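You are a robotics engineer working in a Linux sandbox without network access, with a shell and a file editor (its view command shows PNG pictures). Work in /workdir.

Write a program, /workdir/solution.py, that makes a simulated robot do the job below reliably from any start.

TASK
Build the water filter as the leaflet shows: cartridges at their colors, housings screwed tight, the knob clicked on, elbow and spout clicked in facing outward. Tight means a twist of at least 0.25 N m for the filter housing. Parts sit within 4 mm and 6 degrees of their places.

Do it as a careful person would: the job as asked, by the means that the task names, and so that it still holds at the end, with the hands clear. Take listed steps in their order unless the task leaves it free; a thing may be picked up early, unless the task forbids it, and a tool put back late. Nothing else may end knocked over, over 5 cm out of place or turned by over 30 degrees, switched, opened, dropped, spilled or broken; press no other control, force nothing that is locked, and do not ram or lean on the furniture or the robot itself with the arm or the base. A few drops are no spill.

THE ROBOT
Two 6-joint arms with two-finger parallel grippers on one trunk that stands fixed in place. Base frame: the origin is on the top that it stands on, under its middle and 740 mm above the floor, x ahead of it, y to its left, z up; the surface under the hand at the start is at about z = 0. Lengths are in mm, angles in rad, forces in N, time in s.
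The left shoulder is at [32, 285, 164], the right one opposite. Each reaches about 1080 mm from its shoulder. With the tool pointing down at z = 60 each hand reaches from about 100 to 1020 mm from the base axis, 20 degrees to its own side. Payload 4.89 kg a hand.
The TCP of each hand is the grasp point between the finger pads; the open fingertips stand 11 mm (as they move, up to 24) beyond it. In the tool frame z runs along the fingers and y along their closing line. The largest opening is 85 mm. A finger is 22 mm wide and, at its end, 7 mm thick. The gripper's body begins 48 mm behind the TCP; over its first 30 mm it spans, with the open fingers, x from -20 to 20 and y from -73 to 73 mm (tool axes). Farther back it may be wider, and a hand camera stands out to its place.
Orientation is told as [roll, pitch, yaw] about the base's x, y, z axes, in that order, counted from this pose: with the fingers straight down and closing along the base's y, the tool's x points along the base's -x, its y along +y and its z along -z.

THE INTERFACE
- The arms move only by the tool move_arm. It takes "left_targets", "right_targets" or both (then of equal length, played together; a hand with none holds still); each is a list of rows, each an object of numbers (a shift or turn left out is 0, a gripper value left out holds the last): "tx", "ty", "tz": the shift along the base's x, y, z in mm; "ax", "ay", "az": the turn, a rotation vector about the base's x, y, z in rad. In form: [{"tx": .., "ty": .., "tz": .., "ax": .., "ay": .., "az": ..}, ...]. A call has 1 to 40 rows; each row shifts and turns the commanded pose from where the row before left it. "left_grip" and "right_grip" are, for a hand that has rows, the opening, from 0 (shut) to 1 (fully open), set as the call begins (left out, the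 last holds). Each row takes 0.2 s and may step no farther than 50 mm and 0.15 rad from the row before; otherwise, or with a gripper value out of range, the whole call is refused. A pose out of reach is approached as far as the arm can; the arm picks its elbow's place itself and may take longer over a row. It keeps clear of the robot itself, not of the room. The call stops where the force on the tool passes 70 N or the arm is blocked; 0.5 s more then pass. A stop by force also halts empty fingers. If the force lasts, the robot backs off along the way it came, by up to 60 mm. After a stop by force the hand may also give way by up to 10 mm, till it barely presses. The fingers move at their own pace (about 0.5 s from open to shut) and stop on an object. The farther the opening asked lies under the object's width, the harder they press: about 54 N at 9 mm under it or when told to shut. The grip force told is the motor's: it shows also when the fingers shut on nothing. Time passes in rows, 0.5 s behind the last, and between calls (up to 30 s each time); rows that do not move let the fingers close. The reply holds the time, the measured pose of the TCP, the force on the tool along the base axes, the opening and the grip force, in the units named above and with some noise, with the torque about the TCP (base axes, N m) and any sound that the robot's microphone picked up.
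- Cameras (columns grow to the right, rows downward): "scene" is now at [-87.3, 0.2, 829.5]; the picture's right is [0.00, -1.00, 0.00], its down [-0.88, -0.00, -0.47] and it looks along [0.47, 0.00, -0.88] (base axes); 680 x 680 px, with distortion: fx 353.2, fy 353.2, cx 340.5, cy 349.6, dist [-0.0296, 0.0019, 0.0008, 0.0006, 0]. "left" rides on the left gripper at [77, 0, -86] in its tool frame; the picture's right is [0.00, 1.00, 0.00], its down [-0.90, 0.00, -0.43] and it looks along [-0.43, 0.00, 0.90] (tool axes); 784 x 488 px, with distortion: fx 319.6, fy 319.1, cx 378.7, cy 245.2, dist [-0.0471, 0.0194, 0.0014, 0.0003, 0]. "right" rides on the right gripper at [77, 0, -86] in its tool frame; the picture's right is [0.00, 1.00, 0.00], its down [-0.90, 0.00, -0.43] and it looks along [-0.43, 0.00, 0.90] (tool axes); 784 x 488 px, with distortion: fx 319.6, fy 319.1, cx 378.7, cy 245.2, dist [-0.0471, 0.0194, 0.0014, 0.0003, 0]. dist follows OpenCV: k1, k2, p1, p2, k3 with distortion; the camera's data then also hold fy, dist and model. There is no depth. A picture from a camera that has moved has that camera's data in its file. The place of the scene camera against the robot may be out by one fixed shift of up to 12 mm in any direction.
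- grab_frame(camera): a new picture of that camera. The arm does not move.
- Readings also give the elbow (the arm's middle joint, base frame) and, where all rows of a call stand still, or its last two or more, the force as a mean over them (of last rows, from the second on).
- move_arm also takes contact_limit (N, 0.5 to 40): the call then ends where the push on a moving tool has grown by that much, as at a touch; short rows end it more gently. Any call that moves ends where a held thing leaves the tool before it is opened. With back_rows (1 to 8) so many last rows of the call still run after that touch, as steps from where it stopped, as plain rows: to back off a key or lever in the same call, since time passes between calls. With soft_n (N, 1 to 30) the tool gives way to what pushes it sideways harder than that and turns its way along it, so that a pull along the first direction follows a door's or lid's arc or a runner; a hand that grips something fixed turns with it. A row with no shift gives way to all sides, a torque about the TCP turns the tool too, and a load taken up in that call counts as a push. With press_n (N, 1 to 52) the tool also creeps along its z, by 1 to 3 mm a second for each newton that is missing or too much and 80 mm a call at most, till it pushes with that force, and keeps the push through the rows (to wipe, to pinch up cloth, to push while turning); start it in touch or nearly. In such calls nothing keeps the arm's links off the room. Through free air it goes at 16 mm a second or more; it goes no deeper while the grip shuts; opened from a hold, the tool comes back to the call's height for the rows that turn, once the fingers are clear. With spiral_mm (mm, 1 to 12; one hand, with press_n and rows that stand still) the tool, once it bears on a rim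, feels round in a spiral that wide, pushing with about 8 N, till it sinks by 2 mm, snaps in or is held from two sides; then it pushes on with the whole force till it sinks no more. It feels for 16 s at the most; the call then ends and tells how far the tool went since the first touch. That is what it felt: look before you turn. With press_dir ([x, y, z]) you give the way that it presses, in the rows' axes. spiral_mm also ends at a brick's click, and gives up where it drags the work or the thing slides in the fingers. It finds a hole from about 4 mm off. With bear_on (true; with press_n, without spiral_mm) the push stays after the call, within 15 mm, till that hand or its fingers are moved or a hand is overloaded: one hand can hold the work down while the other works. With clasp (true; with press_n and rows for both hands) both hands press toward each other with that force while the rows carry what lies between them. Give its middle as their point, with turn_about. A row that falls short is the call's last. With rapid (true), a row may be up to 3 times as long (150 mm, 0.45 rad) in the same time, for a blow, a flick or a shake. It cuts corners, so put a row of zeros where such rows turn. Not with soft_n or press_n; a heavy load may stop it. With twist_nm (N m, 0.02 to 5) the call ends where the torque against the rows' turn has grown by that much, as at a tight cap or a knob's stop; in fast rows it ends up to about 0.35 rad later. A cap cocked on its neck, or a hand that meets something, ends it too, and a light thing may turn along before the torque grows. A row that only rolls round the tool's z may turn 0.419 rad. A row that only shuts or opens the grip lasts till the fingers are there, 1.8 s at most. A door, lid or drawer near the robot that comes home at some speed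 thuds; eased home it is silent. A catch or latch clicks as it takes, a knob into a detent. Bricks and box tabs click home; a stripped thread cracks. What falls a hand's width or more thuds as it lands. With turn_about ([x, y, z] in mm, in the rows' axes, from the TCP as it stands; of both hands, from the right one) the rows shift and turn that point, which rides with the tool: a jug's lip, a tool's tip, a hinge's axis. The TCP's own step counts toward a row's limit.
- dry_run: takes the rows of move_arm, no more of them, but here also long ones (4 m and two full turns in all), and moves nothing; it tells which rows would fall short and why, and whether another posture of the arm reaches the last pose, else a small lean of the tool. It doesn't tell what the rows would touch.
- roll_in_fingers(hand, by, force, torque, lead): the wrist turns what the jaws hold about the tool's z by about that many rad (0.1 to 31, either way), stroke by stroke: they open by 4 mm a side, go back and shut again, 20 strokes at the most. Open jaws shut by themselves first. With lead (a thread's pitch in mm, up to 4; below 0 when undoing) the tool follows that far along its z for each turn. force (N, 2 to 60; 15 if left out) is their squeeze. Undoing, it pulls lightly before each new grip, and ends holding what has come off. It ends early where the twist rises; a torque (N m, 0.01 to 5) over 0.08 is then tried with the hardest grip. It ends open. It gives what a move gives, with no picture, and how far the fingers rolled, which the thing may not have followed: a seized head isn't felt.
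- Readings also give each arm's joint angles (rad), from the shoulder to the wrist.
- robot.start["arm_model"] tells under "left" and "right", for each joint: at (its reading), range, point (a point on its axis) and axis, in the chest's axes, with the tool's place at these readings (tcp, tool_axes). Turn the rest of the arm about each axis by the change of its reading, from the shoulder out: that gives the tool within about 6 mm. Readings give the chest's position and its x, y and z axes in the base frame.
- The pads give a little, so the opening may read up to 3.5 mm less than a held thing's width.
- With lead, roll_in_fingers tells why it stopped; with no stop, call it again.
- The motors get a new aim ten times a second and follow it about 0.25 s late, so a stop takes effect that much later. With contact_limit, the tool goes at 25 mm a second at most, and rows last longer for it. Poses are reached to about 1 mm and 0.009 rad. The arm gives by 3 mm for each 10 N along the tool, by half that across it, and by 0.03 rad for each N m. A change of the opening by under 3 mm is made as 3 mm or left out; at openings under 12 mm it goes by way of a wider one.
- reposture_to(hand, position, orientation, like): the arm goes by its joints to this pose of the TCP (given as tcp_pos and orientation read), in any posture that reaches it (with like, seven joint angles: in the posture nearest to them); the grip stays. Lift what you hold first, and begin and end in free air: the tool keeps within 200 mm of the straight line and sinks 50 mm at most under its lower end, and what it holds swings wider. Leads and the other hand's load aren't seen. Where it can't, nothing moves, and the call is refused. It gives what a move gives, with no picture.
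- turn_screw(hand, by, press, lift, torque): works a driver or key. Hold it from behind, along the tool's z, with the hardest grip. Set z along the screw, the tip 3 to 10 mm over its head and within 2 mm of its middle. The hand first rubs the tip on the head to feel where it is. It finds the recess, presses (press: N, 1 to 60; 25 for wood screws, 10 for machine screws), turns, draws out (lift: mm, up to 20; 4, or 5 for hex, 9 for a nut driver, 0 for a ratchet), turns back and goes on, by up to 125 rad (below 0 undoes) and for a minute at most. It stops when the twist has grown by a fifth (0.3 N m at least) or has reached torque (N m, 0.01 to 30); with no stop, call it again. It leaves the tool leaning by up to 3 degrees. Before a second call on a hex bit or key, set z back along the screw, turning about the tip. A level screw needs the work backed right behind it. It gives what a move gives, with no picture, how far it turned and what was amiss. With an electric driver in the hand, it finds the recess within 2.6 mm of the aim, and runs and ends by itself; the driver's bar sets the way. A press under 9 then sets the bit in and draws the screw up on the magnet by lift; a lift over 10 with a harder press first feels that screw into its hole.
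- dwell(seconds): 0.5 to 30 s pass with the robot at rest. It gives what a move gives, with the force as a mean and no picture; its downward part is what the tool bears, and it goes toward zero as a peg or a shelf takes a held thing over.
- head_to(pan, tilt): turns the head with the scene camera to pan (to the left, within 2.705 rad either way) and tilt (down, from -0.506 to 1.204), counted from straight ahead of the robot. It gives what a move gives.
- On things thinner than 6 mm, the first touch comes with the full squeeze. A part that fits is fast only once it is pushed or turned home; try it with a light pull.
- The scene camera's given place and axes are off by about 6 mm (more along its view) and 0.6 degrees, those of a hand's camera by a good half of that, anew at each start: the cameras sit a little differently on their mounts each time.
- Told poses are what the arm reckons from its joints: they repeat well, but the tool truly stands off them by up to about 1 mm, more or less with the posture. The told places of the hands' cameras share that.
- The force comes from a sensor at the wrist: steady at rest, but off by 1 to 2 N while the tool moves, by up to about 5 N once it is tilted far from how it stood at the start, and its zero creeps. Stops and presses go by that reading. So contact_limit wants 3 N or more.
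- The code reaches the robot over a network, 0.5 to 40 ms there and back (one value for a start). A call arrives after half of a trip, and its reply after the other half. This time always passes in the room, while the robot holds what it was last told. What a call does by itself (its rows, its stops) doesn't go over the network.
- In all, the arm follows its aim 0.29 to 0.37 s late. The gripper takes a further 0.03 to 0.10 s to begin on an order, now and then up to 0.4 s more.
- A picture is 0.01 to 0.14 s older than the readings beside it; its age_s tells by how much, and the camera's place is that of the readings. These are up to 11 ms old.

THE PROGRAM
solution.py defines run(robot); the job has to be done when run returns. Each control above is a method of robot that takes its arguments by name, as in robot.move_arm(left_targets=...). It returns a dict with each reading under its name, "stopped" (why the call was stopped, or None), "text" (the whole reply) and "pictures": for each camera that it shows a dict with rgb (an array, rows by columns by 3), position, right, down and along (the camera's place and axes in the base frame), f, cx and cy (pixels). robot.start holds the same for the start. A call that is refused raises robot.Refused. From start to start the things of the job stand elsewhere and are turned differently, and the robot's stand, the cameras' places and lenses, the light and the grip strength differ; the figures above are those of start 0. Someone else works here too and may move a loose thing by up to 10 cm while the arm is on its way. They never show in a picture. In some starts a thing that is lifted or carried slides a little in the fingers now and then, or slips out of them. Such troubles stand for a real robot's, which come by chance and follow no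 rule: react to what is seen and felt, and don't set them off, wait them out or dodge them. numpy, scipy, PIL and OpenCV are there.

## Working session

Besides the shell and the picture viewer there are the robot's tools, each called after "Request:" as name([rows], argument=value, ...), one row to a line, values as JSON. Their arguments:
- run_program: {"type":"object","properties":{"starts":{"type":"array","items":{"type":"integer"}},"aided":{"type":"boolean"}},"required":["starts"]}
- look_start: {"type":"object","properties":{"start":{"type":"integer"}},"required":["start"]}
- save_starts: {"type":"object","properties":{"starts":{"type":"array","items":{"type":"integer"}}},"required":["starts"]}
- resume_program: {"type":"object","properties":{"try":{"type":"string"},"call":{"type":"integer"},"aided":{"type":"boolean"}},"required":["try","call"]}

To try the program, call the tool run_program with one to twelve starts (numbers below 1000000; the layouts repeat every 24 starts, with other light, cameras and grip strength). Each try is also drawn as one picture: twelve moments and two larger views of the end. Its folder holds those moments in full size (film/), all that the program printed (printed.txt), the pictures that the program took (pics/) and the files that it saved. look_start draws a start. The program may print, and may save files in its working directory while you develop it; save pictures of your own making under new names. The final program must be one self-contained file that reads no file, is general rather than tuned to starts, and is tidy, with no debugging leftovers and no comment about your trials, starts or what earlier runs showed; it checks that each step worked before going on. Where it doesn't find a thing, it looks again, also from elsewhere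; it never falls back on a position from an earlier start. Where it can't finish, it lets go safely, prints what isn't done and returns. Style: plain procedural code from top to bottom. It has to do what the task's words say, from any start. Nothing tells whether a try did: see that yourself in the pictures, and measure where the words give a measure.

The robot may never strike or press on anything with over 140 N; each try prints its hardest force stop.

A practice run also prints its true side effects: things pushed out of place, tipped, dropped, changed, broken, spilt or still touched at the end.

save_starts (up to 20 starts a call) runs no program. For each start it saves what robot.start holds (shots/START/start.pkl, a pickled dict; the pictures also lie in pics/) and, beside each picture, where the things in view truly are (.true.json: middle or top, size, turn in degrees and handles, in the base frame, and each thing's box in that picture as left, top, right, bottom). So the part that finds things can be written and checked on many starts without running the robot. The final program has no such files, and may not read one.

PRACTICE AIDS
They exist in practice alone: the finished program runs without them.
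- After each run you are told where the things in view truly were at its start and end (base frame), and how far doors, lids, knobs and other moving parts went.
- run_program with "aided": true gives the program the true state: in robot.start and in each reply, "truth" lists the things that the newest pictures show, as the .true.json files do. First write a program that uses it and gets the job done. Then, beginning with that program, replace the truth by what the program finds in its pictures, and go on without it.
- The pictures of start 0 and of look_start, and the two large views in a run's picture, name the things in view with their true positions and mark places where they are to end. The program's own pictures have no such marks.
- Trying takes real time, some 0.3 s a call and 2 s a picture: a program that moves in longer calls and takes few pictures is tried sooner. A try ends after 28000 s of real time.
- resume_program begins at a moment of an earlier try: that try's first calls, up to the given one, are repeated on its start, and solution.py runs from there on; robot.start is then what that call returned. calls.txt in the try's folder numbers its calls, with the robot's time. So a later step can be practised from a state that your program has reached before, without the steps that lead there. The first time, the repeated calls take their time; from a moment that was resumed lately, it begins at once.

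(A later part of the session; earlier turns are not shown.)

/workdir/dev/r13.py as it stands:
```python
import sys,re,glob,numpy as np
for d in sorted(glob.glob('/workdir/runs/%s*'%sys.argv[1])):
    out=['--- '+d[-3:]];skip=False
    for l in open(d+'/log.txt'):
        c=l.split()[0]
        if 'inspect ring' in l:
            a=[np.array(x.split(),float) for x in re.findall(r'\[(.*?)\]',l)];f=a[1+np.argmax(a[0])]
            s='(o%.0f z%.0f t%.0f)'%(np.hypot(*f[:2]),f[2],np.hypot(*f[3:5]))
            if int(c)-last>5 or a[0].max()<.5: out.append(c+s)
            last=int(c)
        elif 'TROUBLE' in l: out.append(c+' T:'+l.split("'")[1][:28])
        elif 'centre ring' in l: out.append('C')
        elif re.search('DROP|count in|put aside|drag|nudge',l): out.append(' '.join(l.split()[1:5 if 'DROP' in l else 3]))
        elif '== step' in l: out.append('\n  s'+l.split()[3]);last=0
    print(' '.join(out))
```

Request:
run_program(starts=[414,415,416,419,422,423,424,425], aided=true)

```text
start 414: the program ran to its end; ended at 2537 s after 923 calls; force stops 0; side effects: none; picture: runs/062_start414/film.png
truly, at the start (base frame, mm): water filter base middle [253.0, -201.0, 33.0], turned -14.0 degrees; seal ring middle [285.0, -377.0, 15.0], turned -92.0 degrees; white filter cartridge middle [212.0, 80.0, 45.0], turned -36.0 degrees; seal ring middle [281.0, -461.0, 15.0], turned -92.0 degrees; black filter cartridge middle [137.0, 150.0, 45.0], turned -10.0 degrees; seal ring middle [278.0, -545.0, 15.0], turned -92.0 degrees; green filter cartridge middle [264.0, 217.0, 45.0], turned -151.0 degrees; filter housing middle [335.0, 36.0, 28.0], turned 43.0 degrees; filter housing middle [372.0, 158.0, 28.0], turned -173.0 degrees;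 filter housing middle [521.0, 144.0, 28.0], turned -18.0 degrees; inlet elbow middle [642.0, -412.0, 9.0], turned 114.0 degrees; flow knob middle [358.0, -414.0, 11.0], turned -63.0 degrees; filter spout middle [444.0, -587.0, 10.0], turned -132.0 degrees; water filter leaflet middle [587.0, -130.0, 133.0], turned -90.0 degrees
truly, at the end (base frame, mm): water filter base middle [259.0, -204.0, 33.0], turned -14.0 degrees; seal ring middle [161.0, -180.0, 33.0], turned -136.0 degrees; white filter cartridge middle [212.0, 80.0, 45.0], turned -36.0 degrees; seal ring middle [249.0, -201.0, 33.0], turned -20.0 degrees; black filter cartridge middle [137.0, 150.0, 45.0], turned -10.0 degrees; seal ring middle [81.0, -142.0, 26.0], turned -106.0 degrees; green filter cartridge middle [264.0, 217.0, 45.0], turned -151.0 degrees; filter housing middle [335.0, 36.0, 28.0], turned 43.0 degrees; filter housing middle [372.0, 158.0, 28.0], turned -173.0 degrees; filter housing middle [521.0, 144.0, 28.0], turned -18.0 degrees; inlet elbow middle [93.0, -162.0, 55.0], turned -15.0 degrees; flow knob middle [358.0, -414.0, 11.0], turned -63.0 degrees; filter spout middle [444.0, -587.0, 10.0], turned -132.0 degrees
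Trouble: the right arm was stopped on its way.
Trouble: the right arm was stopped on its way.
Trouble: the fingers missed the ring.
Trouble: the left arm was stopped on its way.
Trouble: something is in the way to the ring.
Trouble: something is in the way to the ring.
Trouble: the ring is not where it was.
Trouble: the ring does not come up.
Trouble: dropped on purpose.
Trouble: there is no way to take the ring.
Trouble: no hand gets at the ring.
Trouble: no hand gets at the ring.
Trouble: no hand gets at the ring.
Trouble: no hand gets at the ring.
Trouble: no hand gets at the ring.
Trouble: no hand gets at the ring.
Trouble: no hand gets at the ring.
Not done: ring, white cartridge, black cartridge, green cartridge, housing, housing, housing, knob, spout

start 415: the program ran to its end; ended at 637 s after 294 calls; force stops 0; side effects: none; picture: runs/062_start415/film.png
truly, at the start (base frame, mm): water filter base middle [313.0, -71.0, 33.0], turned 4.0 degrees; seal ring middle [275.0, -350.0, 15.0], turned -96.0 degrees; white filter cartridge middle [177.0, 60.0, 45.0], turned -118.0 degrees; black filter cartridge middle [119.0, 194.0, 45.0], turned -172.0 degrees; green filter cartridge middle [237.0, 213.0, 45.0], turned 14.0 degrees; filter housing middle [320.0, 113.0, 28.0], turned 34.0 degrees; filter housing middle [357.0, 242.0, 28.0], turned -133.0 degrees; filter housing middle [452.0, 95.0, 28.0], turned -70.0 degrees; inlet elbow middle [551.0, -365.0, 9.0], turned 62.0 degrees; flow knob middle [453.0, -268.0, 11.0], turned -66.0 degrees; filter spout middle [603.0, -487.0, 10.0], turned -26.0 degrees; water filter leaflet middle [634.0, -91.0, 133.0], turned -89.0 degrees; spout holder middle [447.0, -445.0, 11.0],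 turned -90.0 degrees
truly, at the end (base frame, mm): water filter base middle [313.0, -72.0, 33.0], turned 4.0 degrees; seal ring middle [214.0, -79.0, 33.0], turned 24.0 degrees; white filter cartridge middle [177.0, 60.0, 45.0], turned -118.0 degrees; seal ring middle [302.0, -72.0, 33.0], turned -136.0 degrees; black filter cartridge middle [119.0, 194.0, 45.0], turned -172.0 degrees; seal ring middle [393.0, -65.0, 33.0], turned -146.0 degrees; green filter cartridge middle [237.0, 213.0, 45.0], turned 14.0 degrees; filter housing middle [320.0, 113.0, 28.0], turned 34.0 degrees; filter housing middle [357.0, 242.0, 28.0], turned -133.0 degrees; filter housing middle [452.0, 95.0, 28.0], turned -70.0 degrees; inlet elbow middle [143.0, -84.0, 55.0], turned 4.0 degrees; flow knob middle [453.0, -268.0, 11.0], turned -66.0 degrees; filter spout middle [603.0, -487.0, 10.0], turned -26.0 degrees
Trouble: the ring is not in its place.
Trouble: the ring does not come up.
stopped after the rings

start 416: the program ran to its end; ended at 800 s after 352 calls; force stops 0; side effects: none; picture: runs/062_start416/film.png
truly, at the start (base frame, mm): water filter base middle [276.0, -30.0, 33.0], turned -141.0 degrees; seal ring middle [155.0, -292.0, 15.0], turned -64.0 degrees; white filter cartridge middle [215.0, 268.0, 45.0], turned -78.0 degrees; seal ring middle [192.0, -368.0, 15.0], turned -64.0 degrees; black filter cartridge middle [200.0, 422.0, 45.0], turned 157.0 degrees; seal ring middle [229.0, -444.0, 15.0], turned -64.0 degrees; green filter cartridge middle [315.0, 337.0, 45.0], turned 85.0 degrees; filter housing middle [434.0, 244.0, 28.0], turned -130.0 degrees; filter housing middle [479.0, 379.0, 28.0], turned 122.0 degrees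; filter housing middle [548.0, 264.0, 28.0], turned -64.0 degrees; inlet elbow middle [454.0, -238.0, 9.0], turned -15.0 degrees; flow knob middle [332.0, -258.0, 11.0], turned -162.0 degrees; filter spout middle [582.0, -399.0, 10.0], turned -58.0 degrees; water filter leaflet middle [621.0, -23.0, 133.0], turned -91.0 degrees; spout holder middle [447.0, -345.0, 11.0], turned -90.0 degrees
truly, at the end (base frame, mm): water filter base middle [278.0, -31.0, 33.0], turned -141.0 degrees; seal ring middle [355.0, 31.0, 33.0], turned 179.0 degrees; white filter cartridge middle [215.0, 268.0, 45.0], turned -78.0 degrees; seal ring middle [286.0, -25.0, 33.0], turned 131.0 degrees; black filter cartridge middle [200.0, 422.0, 45.0], turned 157.0 degrees; seal ring middle [216.0, -80.0, 33.0], turned 47.0 degrees; green filter cartridge middle [315.0, 337.0, 45.0], turned 85.0 degrees; filter housing middle [434.0, 244.0, 28.0], turned -130.0 degrees; filter housing middle [479.0, 379.0, 28.0], turned 122.0 degrees; filter housing middle [548.0, 264.0, 28.0], turned -64.0 degrees; inlet elbow middle [411.0, 76.0, 55.0], turned -141.0 degrees; flow knob middle [332.0, -258.0, 11.0], turned -162.0 degrees; filter spout middle [582.0, -399.0, 10.0], turned -58.0 degrees
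Trouble: dropped on purpose.
Trouble: dropped on purpose.
Trouble: dropped on purpose.
stopped after the rings

start 419: the program ran to its end; ended at 867 s after 357 calls; force stops 0; side effects: none; picture: runs/062_start419/film.png
truly, at the start (base frame, mm): water filter base middle [301.0, 101.0, 33.0], turned -67.0 degrees; seal ring middle [297.0, -143.0, 15.0], turned -99.0 degrees; white filter cartridge middle [237.0, 377.0, 45.0], turned -11.0 degrees; seal ring middle [283.0, -226.0, 15.0], turned -99.0 degrees; seal ring middle [269.0, -310.0, 15.0], turned -99.0 degrees; filter housing middle [389.0, 362.0, 57.0], turned -81.0 degrees; filter housing middle [384.0, 494.0, 57.0], turned -115.0 degrees; filter housing middle [498.0, 437.0, 28.0], turned -94.0 degrees; inlet elbow middle [392.0, -358.0, 9.0], turned 59.0 degrees; flow knob middle [382.0, -242.0, 11.0], turned 80.0 degrees; filter spout middle [423.0, -399.0, 10.0], turned 39.0 degrees; water filter leaflet middle [571.0, 69.0, 133.0], turned -93.0 degrees; spout holder middle [447.0, -245.0, 11.0], turned -90.0 degrees; seal rest middle [283.0, -226.0, 6.0], turned -99.0 degrees
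truly, at the end (base frame, mm): water filter base middle [300.0, 102.0, 33.0], turned -67.0 degrees; seal ring middle [331.0, 29.0, 33.0], turned 96.0 degrees; white filter cartridge middle [237.0, 377.0, 45.0], turned -11.0 degrees; seal ring middle [297.0, 112.0, 33.0], turned 26.0 degrees; black filter cartridge middle [192.0, 462.0, 45.0], turned 89.0 degrees; seal ring middle [261.0, 194.0, 33.0], turned -77.0 degrees; green filter cartridge middle [266.0, 458.0, 45.0], turned -58.0 degrees; filter housing middle [389.0, 362.0, 57.0], turned -81.0 degrees; filter housing middle [384.0, 494.0, 57.0], turned -115.0 degrees; filter housing middle [498.0, 437.0, 28.0], turned -94.0 degrees; inlet elbow middle [234.0, 260.0, 55.0], turned -68.0 degrees; flow knob middle [382.0, -242.0, 11.0], turned 80.0 degrees; filter spout middle [423.0, -399.0, 10.0], turned 39.0 degrees
Trouble: dropped on purpose.
Trouble: dropped on purpose.
stopped after the rings

start 422: the program ran to its end; ended at 1005 s after 421 calls; force stops 0; side effects: none; picture: runs/062_start422/film.png
truly, at the start (base frame, mm): water filter base middle [332.0, 28.0, 33.0], turned 18.0 degrees; seal ring middle [349.0, -219.0, 15.0], turned -119.0 degrees; white filter cartridge middle [209.0, 194.0, 45.0], turned -127.0 degrees; seal ring middle [308.0, -293.0, 15.0], turned -119.0 degrees; black filter cartridge middle [370.0, 330.0, 45.0], turned -81.0 degrees; seal ring middle [268.0, -367.0, 15.0], turned -119.0 degrees; green filter cartridge middle [219.0, 397.0, 45.0], turned -5.0 degrees; filter housing middle [463.0, 249.0, 28.0], turned 4.0 degrees; filter housing middle [365.0, 439.0, 57.0], turned -78.0 degrees; filter housing middle [498.0, 416.0,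 28.0], turned -105.0 degrees; inlet elbow middle [535.0, -250.0, 9.0], turned 133.0 degrees; flow knob middle [487.0, -115.0, 11.0], turned -23.0 degrees; filter spout middle [487.0, -406.0, 10.0], turned -44.0 degrees; water filter leaflet middle [641.0, 40.0, 133.0], turned -90.0 degrees; spout holder middle [447.0, -295.0, 11.0], turned -90.0 degrees; seal rest middle [308.0, -293.0, 6.0], turned -119.0 degrees
truly, at the end (base frame, mm): water filter base middle [333.0, 25.0, 33.0], turned 17.0 degrees; seal ring middle [323.0, 22.0, 33.0], turned -64.0 degrees; white filter cartridge middle [209.0, 194.0, 45.0], turned -127.0 degrees; seal ring middle [238.0, -4.0, 33.0], turned -12.0 degrees; black filter cartridge middle [370.0, 330.0, 45.0], turned -81.0 degrees; seal ring middle [411.0, 48.0, 33.0], turned 143.0 degrees; green filter cartridge middle [219.0, 397.0, 45.0], turned -5.0 degrees; filter housing middle [463.0, 249.0, 28.0], turned 4.0 degrees; filter housing middle [365.0, 439.0, 57.0], turned -78.0 degrees; filter housing middle [498.0, 416.0, 28.0], turned -105.0 degrees; inlet elbow middle [170.0, -25.0, 55.0], turned 17.0 degrees; flow knob middle [487.0, -115.0, 11.0], turned -23.0 degrees; filter spout middle [487.0, -406.0, 10.0], turned -44.0 degrees
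Trouble: the right arm was stopped on its way.
Trouble: the ring is not in its place.
Trouble: the ring does not come up.
Trouble: dropped on purpose.
Trouble: dropped on purpose.
stopped after the rings

start 423: the program ran to its end; ended at 687 s after 294 calls; force stops 0; side effects: none; picture: runs/062_start423/film.png
truly, at the start (base frame, mm): water filter base middle [252.0, -41.0, 33.0], turned 17.0 degrees; seal ring middle [168.0, -266.0, 15.0], turned -53.0 degrees; white filter cartridge middle [301.0, 131.0, 45.0], turned -28.0 degrees; seal ring middle [218.0, -334.0, 15.0], turned -53.0 degrees; black filter cartridge middle [413.0, 349.0, 45.0], turned -156.0 degrees; seal ring middle [268.0, -402.0, 15.0], turned -53.0 degrees; green filter cartridge middle [155.0, 230.0, 45.0], turned -85.0 degrees; filter housing middle [436.0, 139.0, 28.0], turned 137.0 degrees; filter housing middle [285.0, 269.0, 28.0], turned -54.0 degrees; filter housing middle [447.0, 256.0, 28.0], turned 16.0 degrees; inlet elbow middle [387.0, -310.0, 9.0], turned 102.0 degrees; flow knob middle [387.0, -182.0, 11.0], turned -24.0 degrees; filter spout middle [415.0, -452.0, 10.0], turned -40.0 degrees; spout holder middle [469.0, -449.0, 11.0], turned -106.0 degrees; water filter leaflet middle [623.0, -129.0, 133.0], turned -93.0 degrees
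truly, at the end (base frame, mm): water filter base middle [251.0, -36.0, 33.0], turned 17.0 degrees; seal ring middle [155.0, -65.0, 33.0], turned -180.0 degrees; white filter cartridge middle [301.0, 131.0, 45.0], turned -28.0 degrees; seal ring middle [241.0, -38.0, 33.0], turned -127.0 degrees; black filter cartridge middle [413.0, 349.0, 45.0], turned -156.0 degrees; seal ring middle [328.0, -12.0, 33.0], turned 90.0 degrees; green filter cartridge middle [155.0, 230.0, 45.0], turned -85.0 degrees; filter housing middle [436.0, 139.0, 28.0], turned 137.0 degrees; filter housing middle [285.0, 269.0, 28.0], turned -54.0 degrees; filter housing middle [447.0, 256.0, 28.0], turned 16.0 degrees; inlet elbow middle [88.0, -86.0, 55.0], turned 17.0 degrees; flow knob middle [387.0, -182.0, 11.0], turned -24.0 degrees; filter spout middle [415.0, -452.0, 10.0], turned -40.0 degrees
Trouble: the ring is not in its place.
Trouble: the ring does not come up.
stopped after the rings

start 424: the program ran to its end; ended at 458 s after 196 calls; force stops 0; side effects: none; picture: runs/062_start424/film.png
truly, at the start (base frame, mm): water filter base middle [177.0, -68.0, 33.0], turned 75.0 degrees; seal ring middle [261.0, -360.0, 15.0], turned -77.0 degrees; white filter cartridge middle [425.0, 211.0, 45.0], turned 116.0 degrees; seal ring middle [280.0, -442.0, 15.0], turned -77.0 degrees; black filter cartridge middle [265.0, 316.0, 45.0], turned 2.0 degrees; green filter cartridge middle [332.0, 285.0, 45.0], turned 176.0 degrees; filter housing middle [398.0, 84.0, 28.0], turned 24.0 degrees; filter housing middle [462.0, 352.0, 28.0], turned 109.0 degrees; filter housing middle [570.0, 224.0, 28.0], turned -77.0 degrees; inlet elbow middle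 [420.0, -253.0, 9.0], turned -172.0 degrees; flow knob middle [319.0, -282.0, 11.0], turned 82.0 degrees; filter spout middle [550.0, -441.0, 10.0], turned 82.0 degrees; water filter leaflet middle [610.0, -87.0, 133.0], turned -86.0 degrees; spout holder middle [526.0, -393.0, 11.0], turned -84.0 degrees; seal rest middle [280.0, -442.0, 6.0], turned -77.0 degrees
truly, at the end (base frame, mm): water filter base middle [176.0, -70.0, 33.0], turned 75.0 degrees; seal ring middle [173.0, -80.0, 33.0], turned 22.0 degrees; white filter cartridge middle [425.0, 211.0, 45.0], turned 116.0 degrees; seal ring middle [195.0, 8.0, 33.0], turned 168.0 degrees; black filter cartridge middle [265.0, 316.0, 45.0], turned 2.0 degrees; seal ring middle [152.0, -167.0, 33.0], turned -106.0 degrees; green filter cartridge middle [332.0, 285.0, 45.0], turned 176.0 degrees; filter housing middle [398.0, 84.0, 28.0], turned 24.0 degrees; filter housing middle [462.0, 352.0, 28.0], turned 109.0 degrees; filter housing middle [570.0, 224.0, 28.0], turned -77.0 degrees; inlet elbow middle [133.0, -235.0, 55.0], turned 74.0 degrees; flow knob middle [319.0, -282.0, 11.0], turned 82.0 degrees; filter spout middle [550.0, -441.0, 10.0], turned 82.0 degrees
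stopped after the rings

start 425: the program ran to its end; ended at 837 s after 350 calls; force stops 1, the hardest at 70 N; side effects: none; picture: runs/062_start425/film.png
truly, at the start (base frame, mm): water filter base middle [293.0, -3.0, 33.0], turned -7.0 degrees; seal ring middle [195.0, -196.0, 15.0], turned -82.0 degrees; white filter cartridge middle [149.0, 120.0, 45.0], turned 117.0 degrees; seal ring middle [208.0, -280.0, 15.0], turned -82.0 degrees; black filter cartridge middle [403.0, 467.0, 45.0], turned 73.0 degrees; seal ring middle [220.0, -363.0, 15.0], turned -82.0 degrees; green filter cartridge middle [243.0, 269.0, 45.0], turned -44.0 degrees; filter housing middle [361.0, 160.0, 28.0], turned 98.0 degrees; filter housing middle [350.0, 279.0, 57.0], turned -97.0 degrees; filter housing middle [507.0, 278.0, 28.0], turned 110.0 degrees; inlet elbow middle [416.0, -424.0, 9.0], turned 146.0 degrees; flow knob middle [294.0, -353.0, 11.0], turned -49.0 degrees; filter spout middle [427.0, -505.0, 10.0], turned -139.0 degrees; spout holder middle [447.0, -345.0, 11.0], turned -90.0 degrees; water filter leaflet middle [609.0, -67.0, 133.0], turned -87.0 degrees
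truly, at the end (base frame, mm): water filter base middle [295.0, -7.0, 33.0], turned -6.0 degrees; seal ring middle [197.0, 3.0, 33.0], turned -25.0 degrees; white filter cartridge middle [149.0, 120.0, 45.0], turned 117.0 degrees; seal ring middle [285.0, -5.0, 33.0], turned -8.0 degrees; black filter cartridge middle [403.0, 467.0, 45.0], turned 73.0 degrees; seal ring middle [374.0, -16.0, 33.0], turned -163.0 degrees; green filter cartridge middle [243.0, 269.0, 45.0], turned -44.0 degrees; filter housing middle [361.0, 160.0, 28.0], turned 98.0 degrees; filter housing middle [350.0, 279.0, 57.0], turned -97.0 degrees; filter housing middle [507.0, 278.0, 28.0], turned 110.0 degrees; inlet elbow middle [125.0, 10.0, 55.0], turned -6.0 degrees; flow knob middle [294.0, -353.0, 11.0], turned -49.0 degrees; filter spout middle [427.0, -505.0, 10.0], turned -139.0 degrees
Trouble: the ring is not in its place.
Trouble: the fingers missed the ring.
Trouble: the fingers missed the ring.
stopped after the rings
```

```bash
cd /workdir; python3 dev/r13.py 062; echo; grep -nE "force on|70 N|TROUBLE" runs/062_start425/log.txt | cut -c1-220 | head; grep -n "stop" runs/062_start425/calls.txt | head
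```

```text
--- 414 44 T:the right arm was stopped on 
  s0 
  s1 146 T:the right arm was stopped on put aside 
  s1 218 T:the fingers missed the ring 
  s1 257 T:the left arm was stopped on  nudge ring drag right drag right 375 T:something is in the way to t drag right 408 T:something is in the way to t drag right drag right put aside drag right 527 T:the ring is not where it was put aside 563 T:the ring does not come up nudge ring 
  s1 665(o1 z-2 t2) 
  s2 drag left DROP ring 24 80 692 T:dropped on purpose put aside 
  s2 785(o1 z-3 t5) 
  s3 785 T:there is no way to take the  807 T:no hand gets at the ring 832 T:no hand gets at the ring 850 T:no hand gets at the ring 866 T:no hand gets at the ring 882 T:no hand gets at the ring 898 T:no hand gets at the ring 921 T:no hand gets at the ring
--- 415 
  s0 
  s1 DROP ring 7 78 100(o4 z14 t24) 116(o0 z-2 t4) 
  s2 DROP ring 9 82 133(o9 z12 t38) C 143(o0 z9 t21) 162(o1 z-1 t3) 
  s3 drag left DROP ring 24 96 191(o19 z17 t49) 191 T:the ring is not in its place put aside 226 T:the ring does not come up count in 
  s3 252(o7 z12 t36) C 262(o1 z10 t23) 276(o0 z9 t19) 293(o1 z-2 t5)
--- 416 
  s0 
  s1 DROP ring 6 94 95 T:dropped on purpose count in 
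  s1 121(o3 z13 t32) 137(o1 z11 t22) 154(o1 z-1 t3) 
  s2 drag left DROP ring 10 77 182 T:dropped on purpose count in 
  s2 207(o3 z16 t32) 224(o1 z-1 t3) 
  s3 drag left DROP ring 25 94 258 T:dropped on purpose put aside 
  s3 351(o1 z-1 t3)
--- 419 
  s0 
  s1 DROP ring 17 90 107 T:dropped on purpose put aside 
  s1 210(o1 z-2 t4) 
  s2 DROP ring 26 76 223 T:dropped on purpose put aside 
  s2 314(o1 z-0 t0) 
  s3 DROP ring 8 99 329(o10 z10 t30) C 339(o0 z10 t21) 356(o1 z-1 t5)
--- 422 
  s0 61 T:the right arm was stopped on 
  s0 
  s1 DROP ring 21 97 142(o17 z19 t50) 142 T:the ring is not in its place put aside 177 T:the ring does not come up count in 
  s1 203(o0 z11 t31) 222(o1 z-1 t5) 
  s2 DROP ring 24 78 238 T:dropped on purpose put aside 
  s2 339(o1 z-1 t4) 
  s3 DROP ring 9 76 354 T:dropped on purpose count in 
  s3 380(o7 z13 t39) C 391(o1 z11 t25) 404(o0 z11 t18) 420(o1 z-0 t0)
--- 423 
  s0 
  s1 DROP ring 14 81 94(o11 z14 t22) C 103(o2 z14 t25) 122(o1 z-1 t7) 
  s2 DROP ring 20 98 137(o0 z6 t21) 137 T:the ring is not in its place put aside 171 T:the ring does not come up put aside 
  s2 264(o1 z-1 t4) 
  s3 DROP ring 8 85 279(o2 z12 t31) 293(o1 z-2 t4)
--- 424 
  s0 
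  s1 DROP ring 8 84 84(o9 z15 t29) C 94(o0 z11 t24) 113(o1 z-1 t5) 
  s2 DROP ring 12 82 128(o10 z14 t29) C 138(o0 z11 t23) 154(o1 z-1 t4) 
  s3 DROP ring 12 77 170(o9 z13 t32) C 180(o0 z9 t19) 195(o1 z-0 t0)
--- 425 
  s0 
  s1 DROP ring 14 79 92(o10 z12 t33) C 104(o1 z11 t18) 123(o1 z-0 t0) 
  s2 DROP ring 10 103 138(o9 z12 t26) C 147(o0 z10 t21) 163(o0 z10 t25) 176(o1 z-0 t3) 
  s3 DROP ring 23 87 190(o20 z19 t52) 190 T:the ring is not in its place put aside 223 T:the fingers missed the ring put aside 259 T:the fingers missed the ring put aside 
  s3 349(o1 z-2 t5)

151: 190 TROUBLE RuntimeError('the ring is not in its place') | None [364.8 -36.2 203.6]
208: 223 TROUBLE RuntimeError('the fingers missed the ring') | None [375.4 -21.9  85.6]
267: 259 TROUBLE RuntimeError('the fingers missed the ring') | None [376.4 -13.9  84.3]
```

```bash
cd /workdir && ls && wc -l src/* && cat dev/final.sh dev/mk.sh
```

```text
data
dev
final_a.py
final_b.py
pics
runs
shots
solution.py
src
src_bak_045
src_bak_047
src_bak_053
start0
view
   101 src/10_geometry.py
   173 src/20_shapes.py
   108 src/30_arm.py
   271 src/40_paths.py
   143 src/50_edges.py
   339 src/55_search.py
   339 src/60_looking.py
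   317 src/70_grasps.py
   238 src/80_handling.py
   339 src/90_steps.py
  2368 total
cd /workdir; cat src/*.py | grep -vE '^\s*(log\(|watch\(job\))' > solution.py; python3 dev/lint.py; python3 -c "import ast;ast.parse(open('solution.py').read())"; wc solution.py
cd /workdir; cat src/*.py dev/shim.py $1 > solution.py; python3 -m pyflakes solution.py 2>/dev/null; python3 -c "import ast;ast.parse(open('solution.py').read())"
```

```bash
cd /workdir && cat src/90_steps*
```

```text
# ---------------------------------------------------------------- fastening the parts

TIGHT_TWIST, LEAST_TWIST = 0.6, 0.42


def come_over(job, hold, turn=0.0):
    """Brings a hand over the newest part and measures that. Gives the hand, its pose for the hold and its reach."""
    for _ in range(5):
        hand, tool, reach = plan_stroke(job, hold, turn)
        if not come_near(job, hand, tool, hold["opening"]):
            continue
        inspect(job, hand)
        tool = grasp_like(job, newest_part(job), hold, tool)
        if tool is not None:
            return hand, tool, reach
    raise RuntimeError("no hand comes over the %s" % job["parts"][-1][0])


def turn_part(job, hand, angle, step, **options):
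    """Turns the hand with the newest part about that part's axis. Tells why it was stopped, if it was."""
    axes, before = newest_part(job)["pose"], tool_now(job, hand)
    angles = np.linspace(0, angle, int(abs(angle) / step) + 2)
    goals = axes @ spin(np.r_[angles[1:], angle, angle]) @ inverse(axes) @ job["aim"][hand]
    stopped = move(job, hand, goals, **options)
    reseat(job, job["parts"][-1][1] @ spin(turn_between(before, tool_now(job, hand))[2]))
    log("  turn", round(angle, 2), (tool_now(job, hand) - before)[:3, 3], job["reading"][hand + "_force"], job["reading"][hand + "_torque"], (stopped or "")[:40])
    return stopped


def touch_top(job):
    """Sets shut fingertips on top of the newest part. Gives the hand and how far the TCP is over the part's foot."""
    top = bounds(SHAPES[job["parts"][-1][0]])[1][2]
    hand, tool, _ = come_over(job, new_hold((0, 0, top + PAD_DEPTH), 0, gap=0))
    go_straight(job, hand, backed(tool, 14), within=0.8)
    feel_way(job, hand, backed(tool, -14), 0.8)
    return hand, top + fingertip(0)


def centre_ring(job, low_side, out):
    """Slides a ring that hangs far out to its low side over the boss, with fingertips inside it, astride the peg."""
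    hand, tool, _ = come_over(job, new_hold((out + 5, 0, 50), 16, turns=(0,), gap=0))
    inside = raised(tool, BOSS_TOP + 1 + fingertip(16) - tool[2, 3])
    go_straight(job, hand, raised(inside, 25), within=0.6)
    feel_way(job, hand, inside)
    feel_way(job, hand, shifted(job["aim"][hand], -(out + 8) * low_side))
    let_go(job, hand, 16)


def press_ring(job, low_side, caught):
    """Presses a ring down its boss with both fingertips. If it is caught on the top, they spread it off that first."""
    hand, tool, _ = come_over(job, new_hold((0, 0, 50), 44, turns=SQUARE[:1], gap=0))
    over_boss = raised(tool, BOSS_TOP + 1 + fingertip(22) - tool[2, 3])
    if caught:
        grip(job, hand, 16)
        go_straight(job, hand, raised(over_boss, 25), within=0.6)
        feel_way(job, hand, over_boss)
        grip(job, hand, 31)
    beside_boss = shifted(over_boss, 0.7 * low_side)
    go_straight(job, hand, raised(beside_boss, 15), within=0.4)
    grip(job, hand, 44)
    feel_way(job, hand, raised(beside_boss, DECK + 6 + fingertip(44) - beside_boss[2, 3]), limit=20)
    let_go(job, hand, 52)


def settle_ring(job):
    """Works the newest ring down until it is seen to lie flat round its boss."""
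    for tries in itertools.count():
        found, seat = inspect(job, job["working hand"]), job["parts"][-1][1]
        out = (found - seat)[:2, 3]
        if found[2, 3] < DECK + 4 and length(out) < 5:
            return
        if tries == 8:
            raise RuntimeError("a ring does not lie flat")
        # The part's x is taken toward its low side.
        reseat(job, pose(seat[:3, 3], (0, 0, heading(out if length(out) > 5 else found[:3, 2]))))
        low_side = newest_part(job)["pose"][:3, 0]
        if length(out) > 5:
            log("  centre ring")
            centre_ring(job, low_side, length(out))
        else:
            press_ring(job, low_side, found[2, 3] + RING_WALL * length(found[:2, 2]) > BOSS_TOP - 4)


def facing_error(job):
    kind, seat = job["parts"][-1]
    return wrapped(FACING[kind] - heading(seat[:3, 0]))


def turn_outward(job):
    """Turns the newest part until it is seen to face outward.

    The spout glints too much to be measured finely. So it is always turned, by its hook, which the pads square.
    """
    kind = job["parts"][-1][0]
    hold, allowed = TOP_GRIPS[kind], 0.0 if kind == "spout" else 0.03
    for _ in range(6):
        hand, tool, reach = come_over(job, hold, facing_error(job))
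        log("facing", round(57.3 * facing_error(job), 1), round(57.3 * reach))
        if abs(facing_error(job)) < allowed:
            return
        close_on(job, hand, kind, hold, tool)
        turn_part(job, hand, np.clip(facing_error(job), -abs(reach) - 0.05, abs(reach) + 0.05), 0.1, twist_nm=0.3)
        let_go(job, hand, hold["opening"])
        if kind == "spout":
            allowed = 0.1 if abs(facing_error(job)) < 0.02 else 0.0
    raise RuntimeError("the %s does not turn outward" % kind)


def click_in(job):
    """Turns the newest part outward if it has a facing, and presses it ever harder until it is heard to snap."""
    kind = job["parts"][-1][0]
    if kind in FACING:
        turn_outward(job)
    if kind == "spout":
        hand, tool, _ = come_over(job, PRESSING_GRIP)
        close_on(job, hand, kind, PRESSING_GRIP, tool)
        over_foot = tool[2, 3] - job["parts"][-1][1][2, 3]
    else:
        hand, over_foot = touch_top(job)
    for force in 20, 35, 50:
        move(job, hand, [job["aim"][hand]] * 10, press_n=force)
        snapped = "heard: snap" in job["reading"]["text"]
        foot = tool_now(job, hand)[2, 3] - over_foot
        log("press", force, snapped, round(foot, 2), job["reading"][hand + "_force"])
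        if snapped:
            break
    let_go(job, hand, PRESSING_GRIP["opening"] if kind == "spout" else 0)
    if not snapped and foot > SEATS[kind][2] + 0.8:
        raise RuntimeError("the %s does not click in" % kind)
    reseat(job, levelled(job["parts"][-1][1], SEATS[kind][2]))
    inspect(job, hand)
    if kind in FACING and abs(facing_error(job)) > np.radians(6):
        print("The %s faces %.0f degrees aside." % (kind, np.degrees(facing_error(job))))


def screw_stroke(job, turn):
    """Turns the housing as far as one hold allows, pressing lightly. Tells whether its twist rose."""
    hold = TOP_GRIPS["housing"]
    hand, tool, reach = come_over(job, hold, turn)
    close_on(job, hand, "housing", hold, tool)
    stopped = turn_part(job, hand, reach, 0.1, press_n=8, twist_nm=0.15 if turn < 0 else 1.0)
    seat = job["parts"][-1][1]
    height = seat[2, 3] + tool_now(job, hand)[2, 3] - tool[2, 3]
    reseat(job, levelled(seat, np.clip(height, SEATS["housing"][2], SEATS["housing"][1])))
    let_go(job, hand, hold["opening"])
    return bool(stopped)


def screw_tight(job):
    """Screws the housing down clockwise, makes sure that it is at the deck, and tightens it in small steps."""
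    for _ in range(14):
        if screw_stroke(job, -6.0):
            hand, over_foot = touch_top(job)
            foot = tool_now(job, hand)[2, 3] - over_foot
            log("housing foot", round(foot, 2))
            let_go(job, hand, 0)
            reseat(job, levelled(job["parts"][-1][1], foot))
            if foot < SEATS["housing"][2] + 2.5:
                break
            # It has caught askew.
            screw_stroke(job, 3.0)
    else:
        raise RuntimeError("the housing does not screw down")
    hold = TOP_GRIPS["housing"]
    hand, tool, reach = come_over(job, hold, -0.8)
    at_rest, twist = job["reading"][hand + "_torque"][2], 0.0
    close_on(job, hand, "housing", hold, tool)
    for _ in range(int(-reach / 0.02)):
        turn_part(job, hand, -0.02, 0.03, press_n=16)
        twist = max(twist, job["reading"][hand + "_torque"][2] - at_rest)
        if twist > TIGHT_TWIST:
            break
    let_go(job, hand, hold["opening"])
    if twist < LEAST_TWIST:
        raise RuntimeError("the housing does not get tight")


# ---------------------------------------------------------------- the job

STEPS = ([("elbow", INLET)] + [("ring", boss) for boss in BOSSES] + list(zip(CARTRIDGES, BOSSES))
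         + [("housing", boss) for boss in BOSSES] + [("knob", STEM), ("spout", OUTLET)])


def count_in(job):
    """Counts the parts that are found at their sites as put on the base."""
    for kind, site in open_steps(job):
        for thing in things_like(job, kind):
            found = inverse(job["base"]["pose"]) @ thing["pose"]
            aside = length(found[:2, 3] - site)
            stands = aside < 4 and found[2, 2] > 0.99 and found[2, 3] < SEATS[kind][1] + 4
            if stands or kind == "ring" and aside < 12:
                log("count in", kind)
                add_part(job, thing, site)
                break


def put_aside(job, thing):
    """Puts a part on a clear spot. False if there is no way to take it."""
    holds, places = all_holds(thing["kind"]), free_places(job, thing["kind"], thing["pose"])
    if plan_move(job, picks_of(job, [thing], holds), places)[0] is None:
        return False
    log("put aside", thing["kind"])
    put_on_table(job, fetch(job, [thing], holds, places), places)
    return True


def misses_at(job, thing):
    return [miss for miss in job["misses"] if gaps_to([thing], np.append(miss[:3, 3], 0)[None])[0] < 32]


def work_free(job, thing):
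    """Gets a part out of a tight spot: takes away it or a part that hems it in, or shifts it with the fingertips."""
    misses = misses_at(job, thing)
    spheres = spheres_in(thing["pose"], np.insert(skin(thing["solids"], 8)[0], 3, 0, axis=1))
    job["misses"] = [miss for miss in job["misses"] if len(misses) < 3 or not among(miss, misses)]
    near = [other for other in job["things"] if other["kind"] in GRIPS and gaps_to([other], spheres).min() < 25]
    if len(misses) < 3 and any(put_aside(job, other) for other in [thing] + besides(near, thing)):
        return
    drag = plan_drag(job, [thing]) if thing["kind"] == "ring" else None
    push = None if drag else plan_nudge(job, thing)
    if drag:
        drag_ring(job, *drag)
    elif push:
        nudge(job, thing, *push)
    elif not put_aside(job, thing):
        raise RuntimeError("no hand gets at the " + thing["kind"])


def awkward_parts(job):
    """The parts that lean, that grasps have failed on, or that are next and cannot be taken; the highest first."""
    parts = [thing for thing in job["things"] if thing["kind"] in GRIPS]
    awkward = [thing for thing in parts if thing["leans"] or len(misses_at(job, thing)) >= 3]
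    for kind, _ in open_steps(job)[:1]:
        things = things_like(job, kind)
        if not picks_of(job, things, all_holds(kind)) and not (kind == "ring" and plan_drag(job, things)):
            awkward.append(things[0])
    return sorted(awkward, key=lambda thing: -centre_of(thing)[2])


def clear_up(job):
    """Looks round, and frees awkward parts one by one."""
    for _ in range(6):
        survey(job)
        count_in(job)
        awkward = awkward_parts(job)
        if not awkward:
            return
        work_free(job, awkward[0])
    survey(job)


def make_way(job):
    """Moves each part to a better spot now that could not be brought well to the base when its turn comes."""
    parts, gone = list(job["parts"]), []
    for kind, site in open_steps(job):
        later = with_parts(job, parts, gone)
        things, seats = things_like(later, kind), seats_at(later, kind, site)
        pick, merit = plan_move(later, picks_of(later, things, GRIPS[kind]), seats)
        gone.append(pick and pick["thing"])
        if merit < FAIR_MERIT and kind != "ring":
            holds, places = all_holds(kind), better_places(job, later, kind, seats)
            if plan_move(job, picks_of(job, things, holds), places)[1] > merit + 3:
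                log("shift", kind, merit)
                hand = fetch(job, things, holds, places)
                gone[-1] = job["held"][hand]
                put_on_table(job, hand, places)
        parts.append((kind, pose(site + (SEATS[kind][2],)) @ spin(FACING.get(kind, 0))))


def new_job(robot):
    job = {"robot": robot, "reading": robot.start, "working hand": "left", "held": dict.fromkeys(SIDE),
           "opening": {hand: robot.start[hand + "_gripper_width"] for hand in SIDE}, "self margin": 10,
           "mounts": {camera: pose() for camera in ("scene", *SIDE)}, "tints": {}, "calibrated": False, "surveys": 0,
           "things": [], "base": new_thing("base"), "parts": [], "fastened": [], "misses": [], "nudged at": []}
    job["aim"] = {hand: tool_now(job, hand) for hand in SIDE}
    # Until the table has been seen: where there may be walls and the leaflet.
    job["walls"] = [new_thing("walls", solids=[block("", (775, -2000, -100), (2000, 2000, 2000)),
                                               block("", (-500, 640, -100), (2000, 2000, 2000)),
                                               block("", (600, -400, 0), (800, 400, 270))])]
    return job


def do_step(job, step):
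    """Brings a step's part to its site, unless it is there, and fastens it."""
    kind, site = step
    log("== step", STEPS.index(step), kind, job["reading"]["t"])
    if step in open_steps(job):
        hand = fetch(job, things_like(job, kind), GRIPS[kind], seats_at(job, kind, site))
        put_on_base(job, hand, site)
    else:
        set_parts(job, sorted(job["parts"], key=lambda part: step_of(part) == step))
        middle = centre_of(newest_part(job))
        hover_over(job, hand_near(middle), middle, 120, 0)
    if kind == "ring":
        settle_ring(job)
    elif kind in CARTRIDGES:
        inspect(job, job["working hand"])
    elif kind == "housing":
        screw_tight(job)
    else:
        click_in(job)
    job["fastened"].append(step)


def steps_left(job):
    return [step for step in STEPS if step in open_steps(job) or step not in job["fastened"]]


def build(job):
    clear_up(job)
    make_way(job)
    for step in steps_left(job):
        do_step(job, step)


def attempt(job, action, *arguments):
    """Does something, and tells whether that went without trouble."""
    try:
        action(job, *arguments)
    except (RuntimeError, ValueError, IndexError, job["robot"].Refused) as trouble:
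        print("Trouble: %s." % trouble)
        log("TROUBLE", repr(trouble), "|", job["reading"].get("stopped"), tool_now(job, job["working hand"])[:3, 3])
        return False
    return True


def run(robot):
    job, troubles = new_job(robot), []
    watch(job)
    while steps_left(job) and troubles.count(steps_left(job)[0]) < 8 and len(troubles) < 20:
        if not attempt(job, build):
            troubles.append(steps_left(job)[0])
            attempt(job, get_clear)
    for hand in job["working hand"], OTHER[job["working hand"]]:
        attempt(job, park, hand)
    undone = [kind for kind, _ in steps_left(job)]
    print("Not done: " + ", ".join(undone) if undone else "The filter is built.")
```

```bash
cd /workdir && ls runs/062_start425 | head -30 && grep -n -i -E "force|stop" runs/062_start425/printed.txt | head -20; grep -n -i -E "stop|force" runs/062_start425/calls.txt | head -20; sed -n 1,5p runs/062_start425/calls.txt
```

```text
calls.txt
film
film.png
frames.pkl
job123.pkl
job176.pkl
job190.pkl
job212.pkl
job223.pkl
job248.pkl
job259.pkl
job284.pkl
job324.pkl
job33.pkl
job78.pkl
log.txt
pics
printed.txt
solution.py
4:stopped after the rings
1 5.4 s move_arm
2 10.5 s move_arm
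3 10.5 s grab_frame
4 19.9 s move_arm
5 19.9 s grab_frame
```

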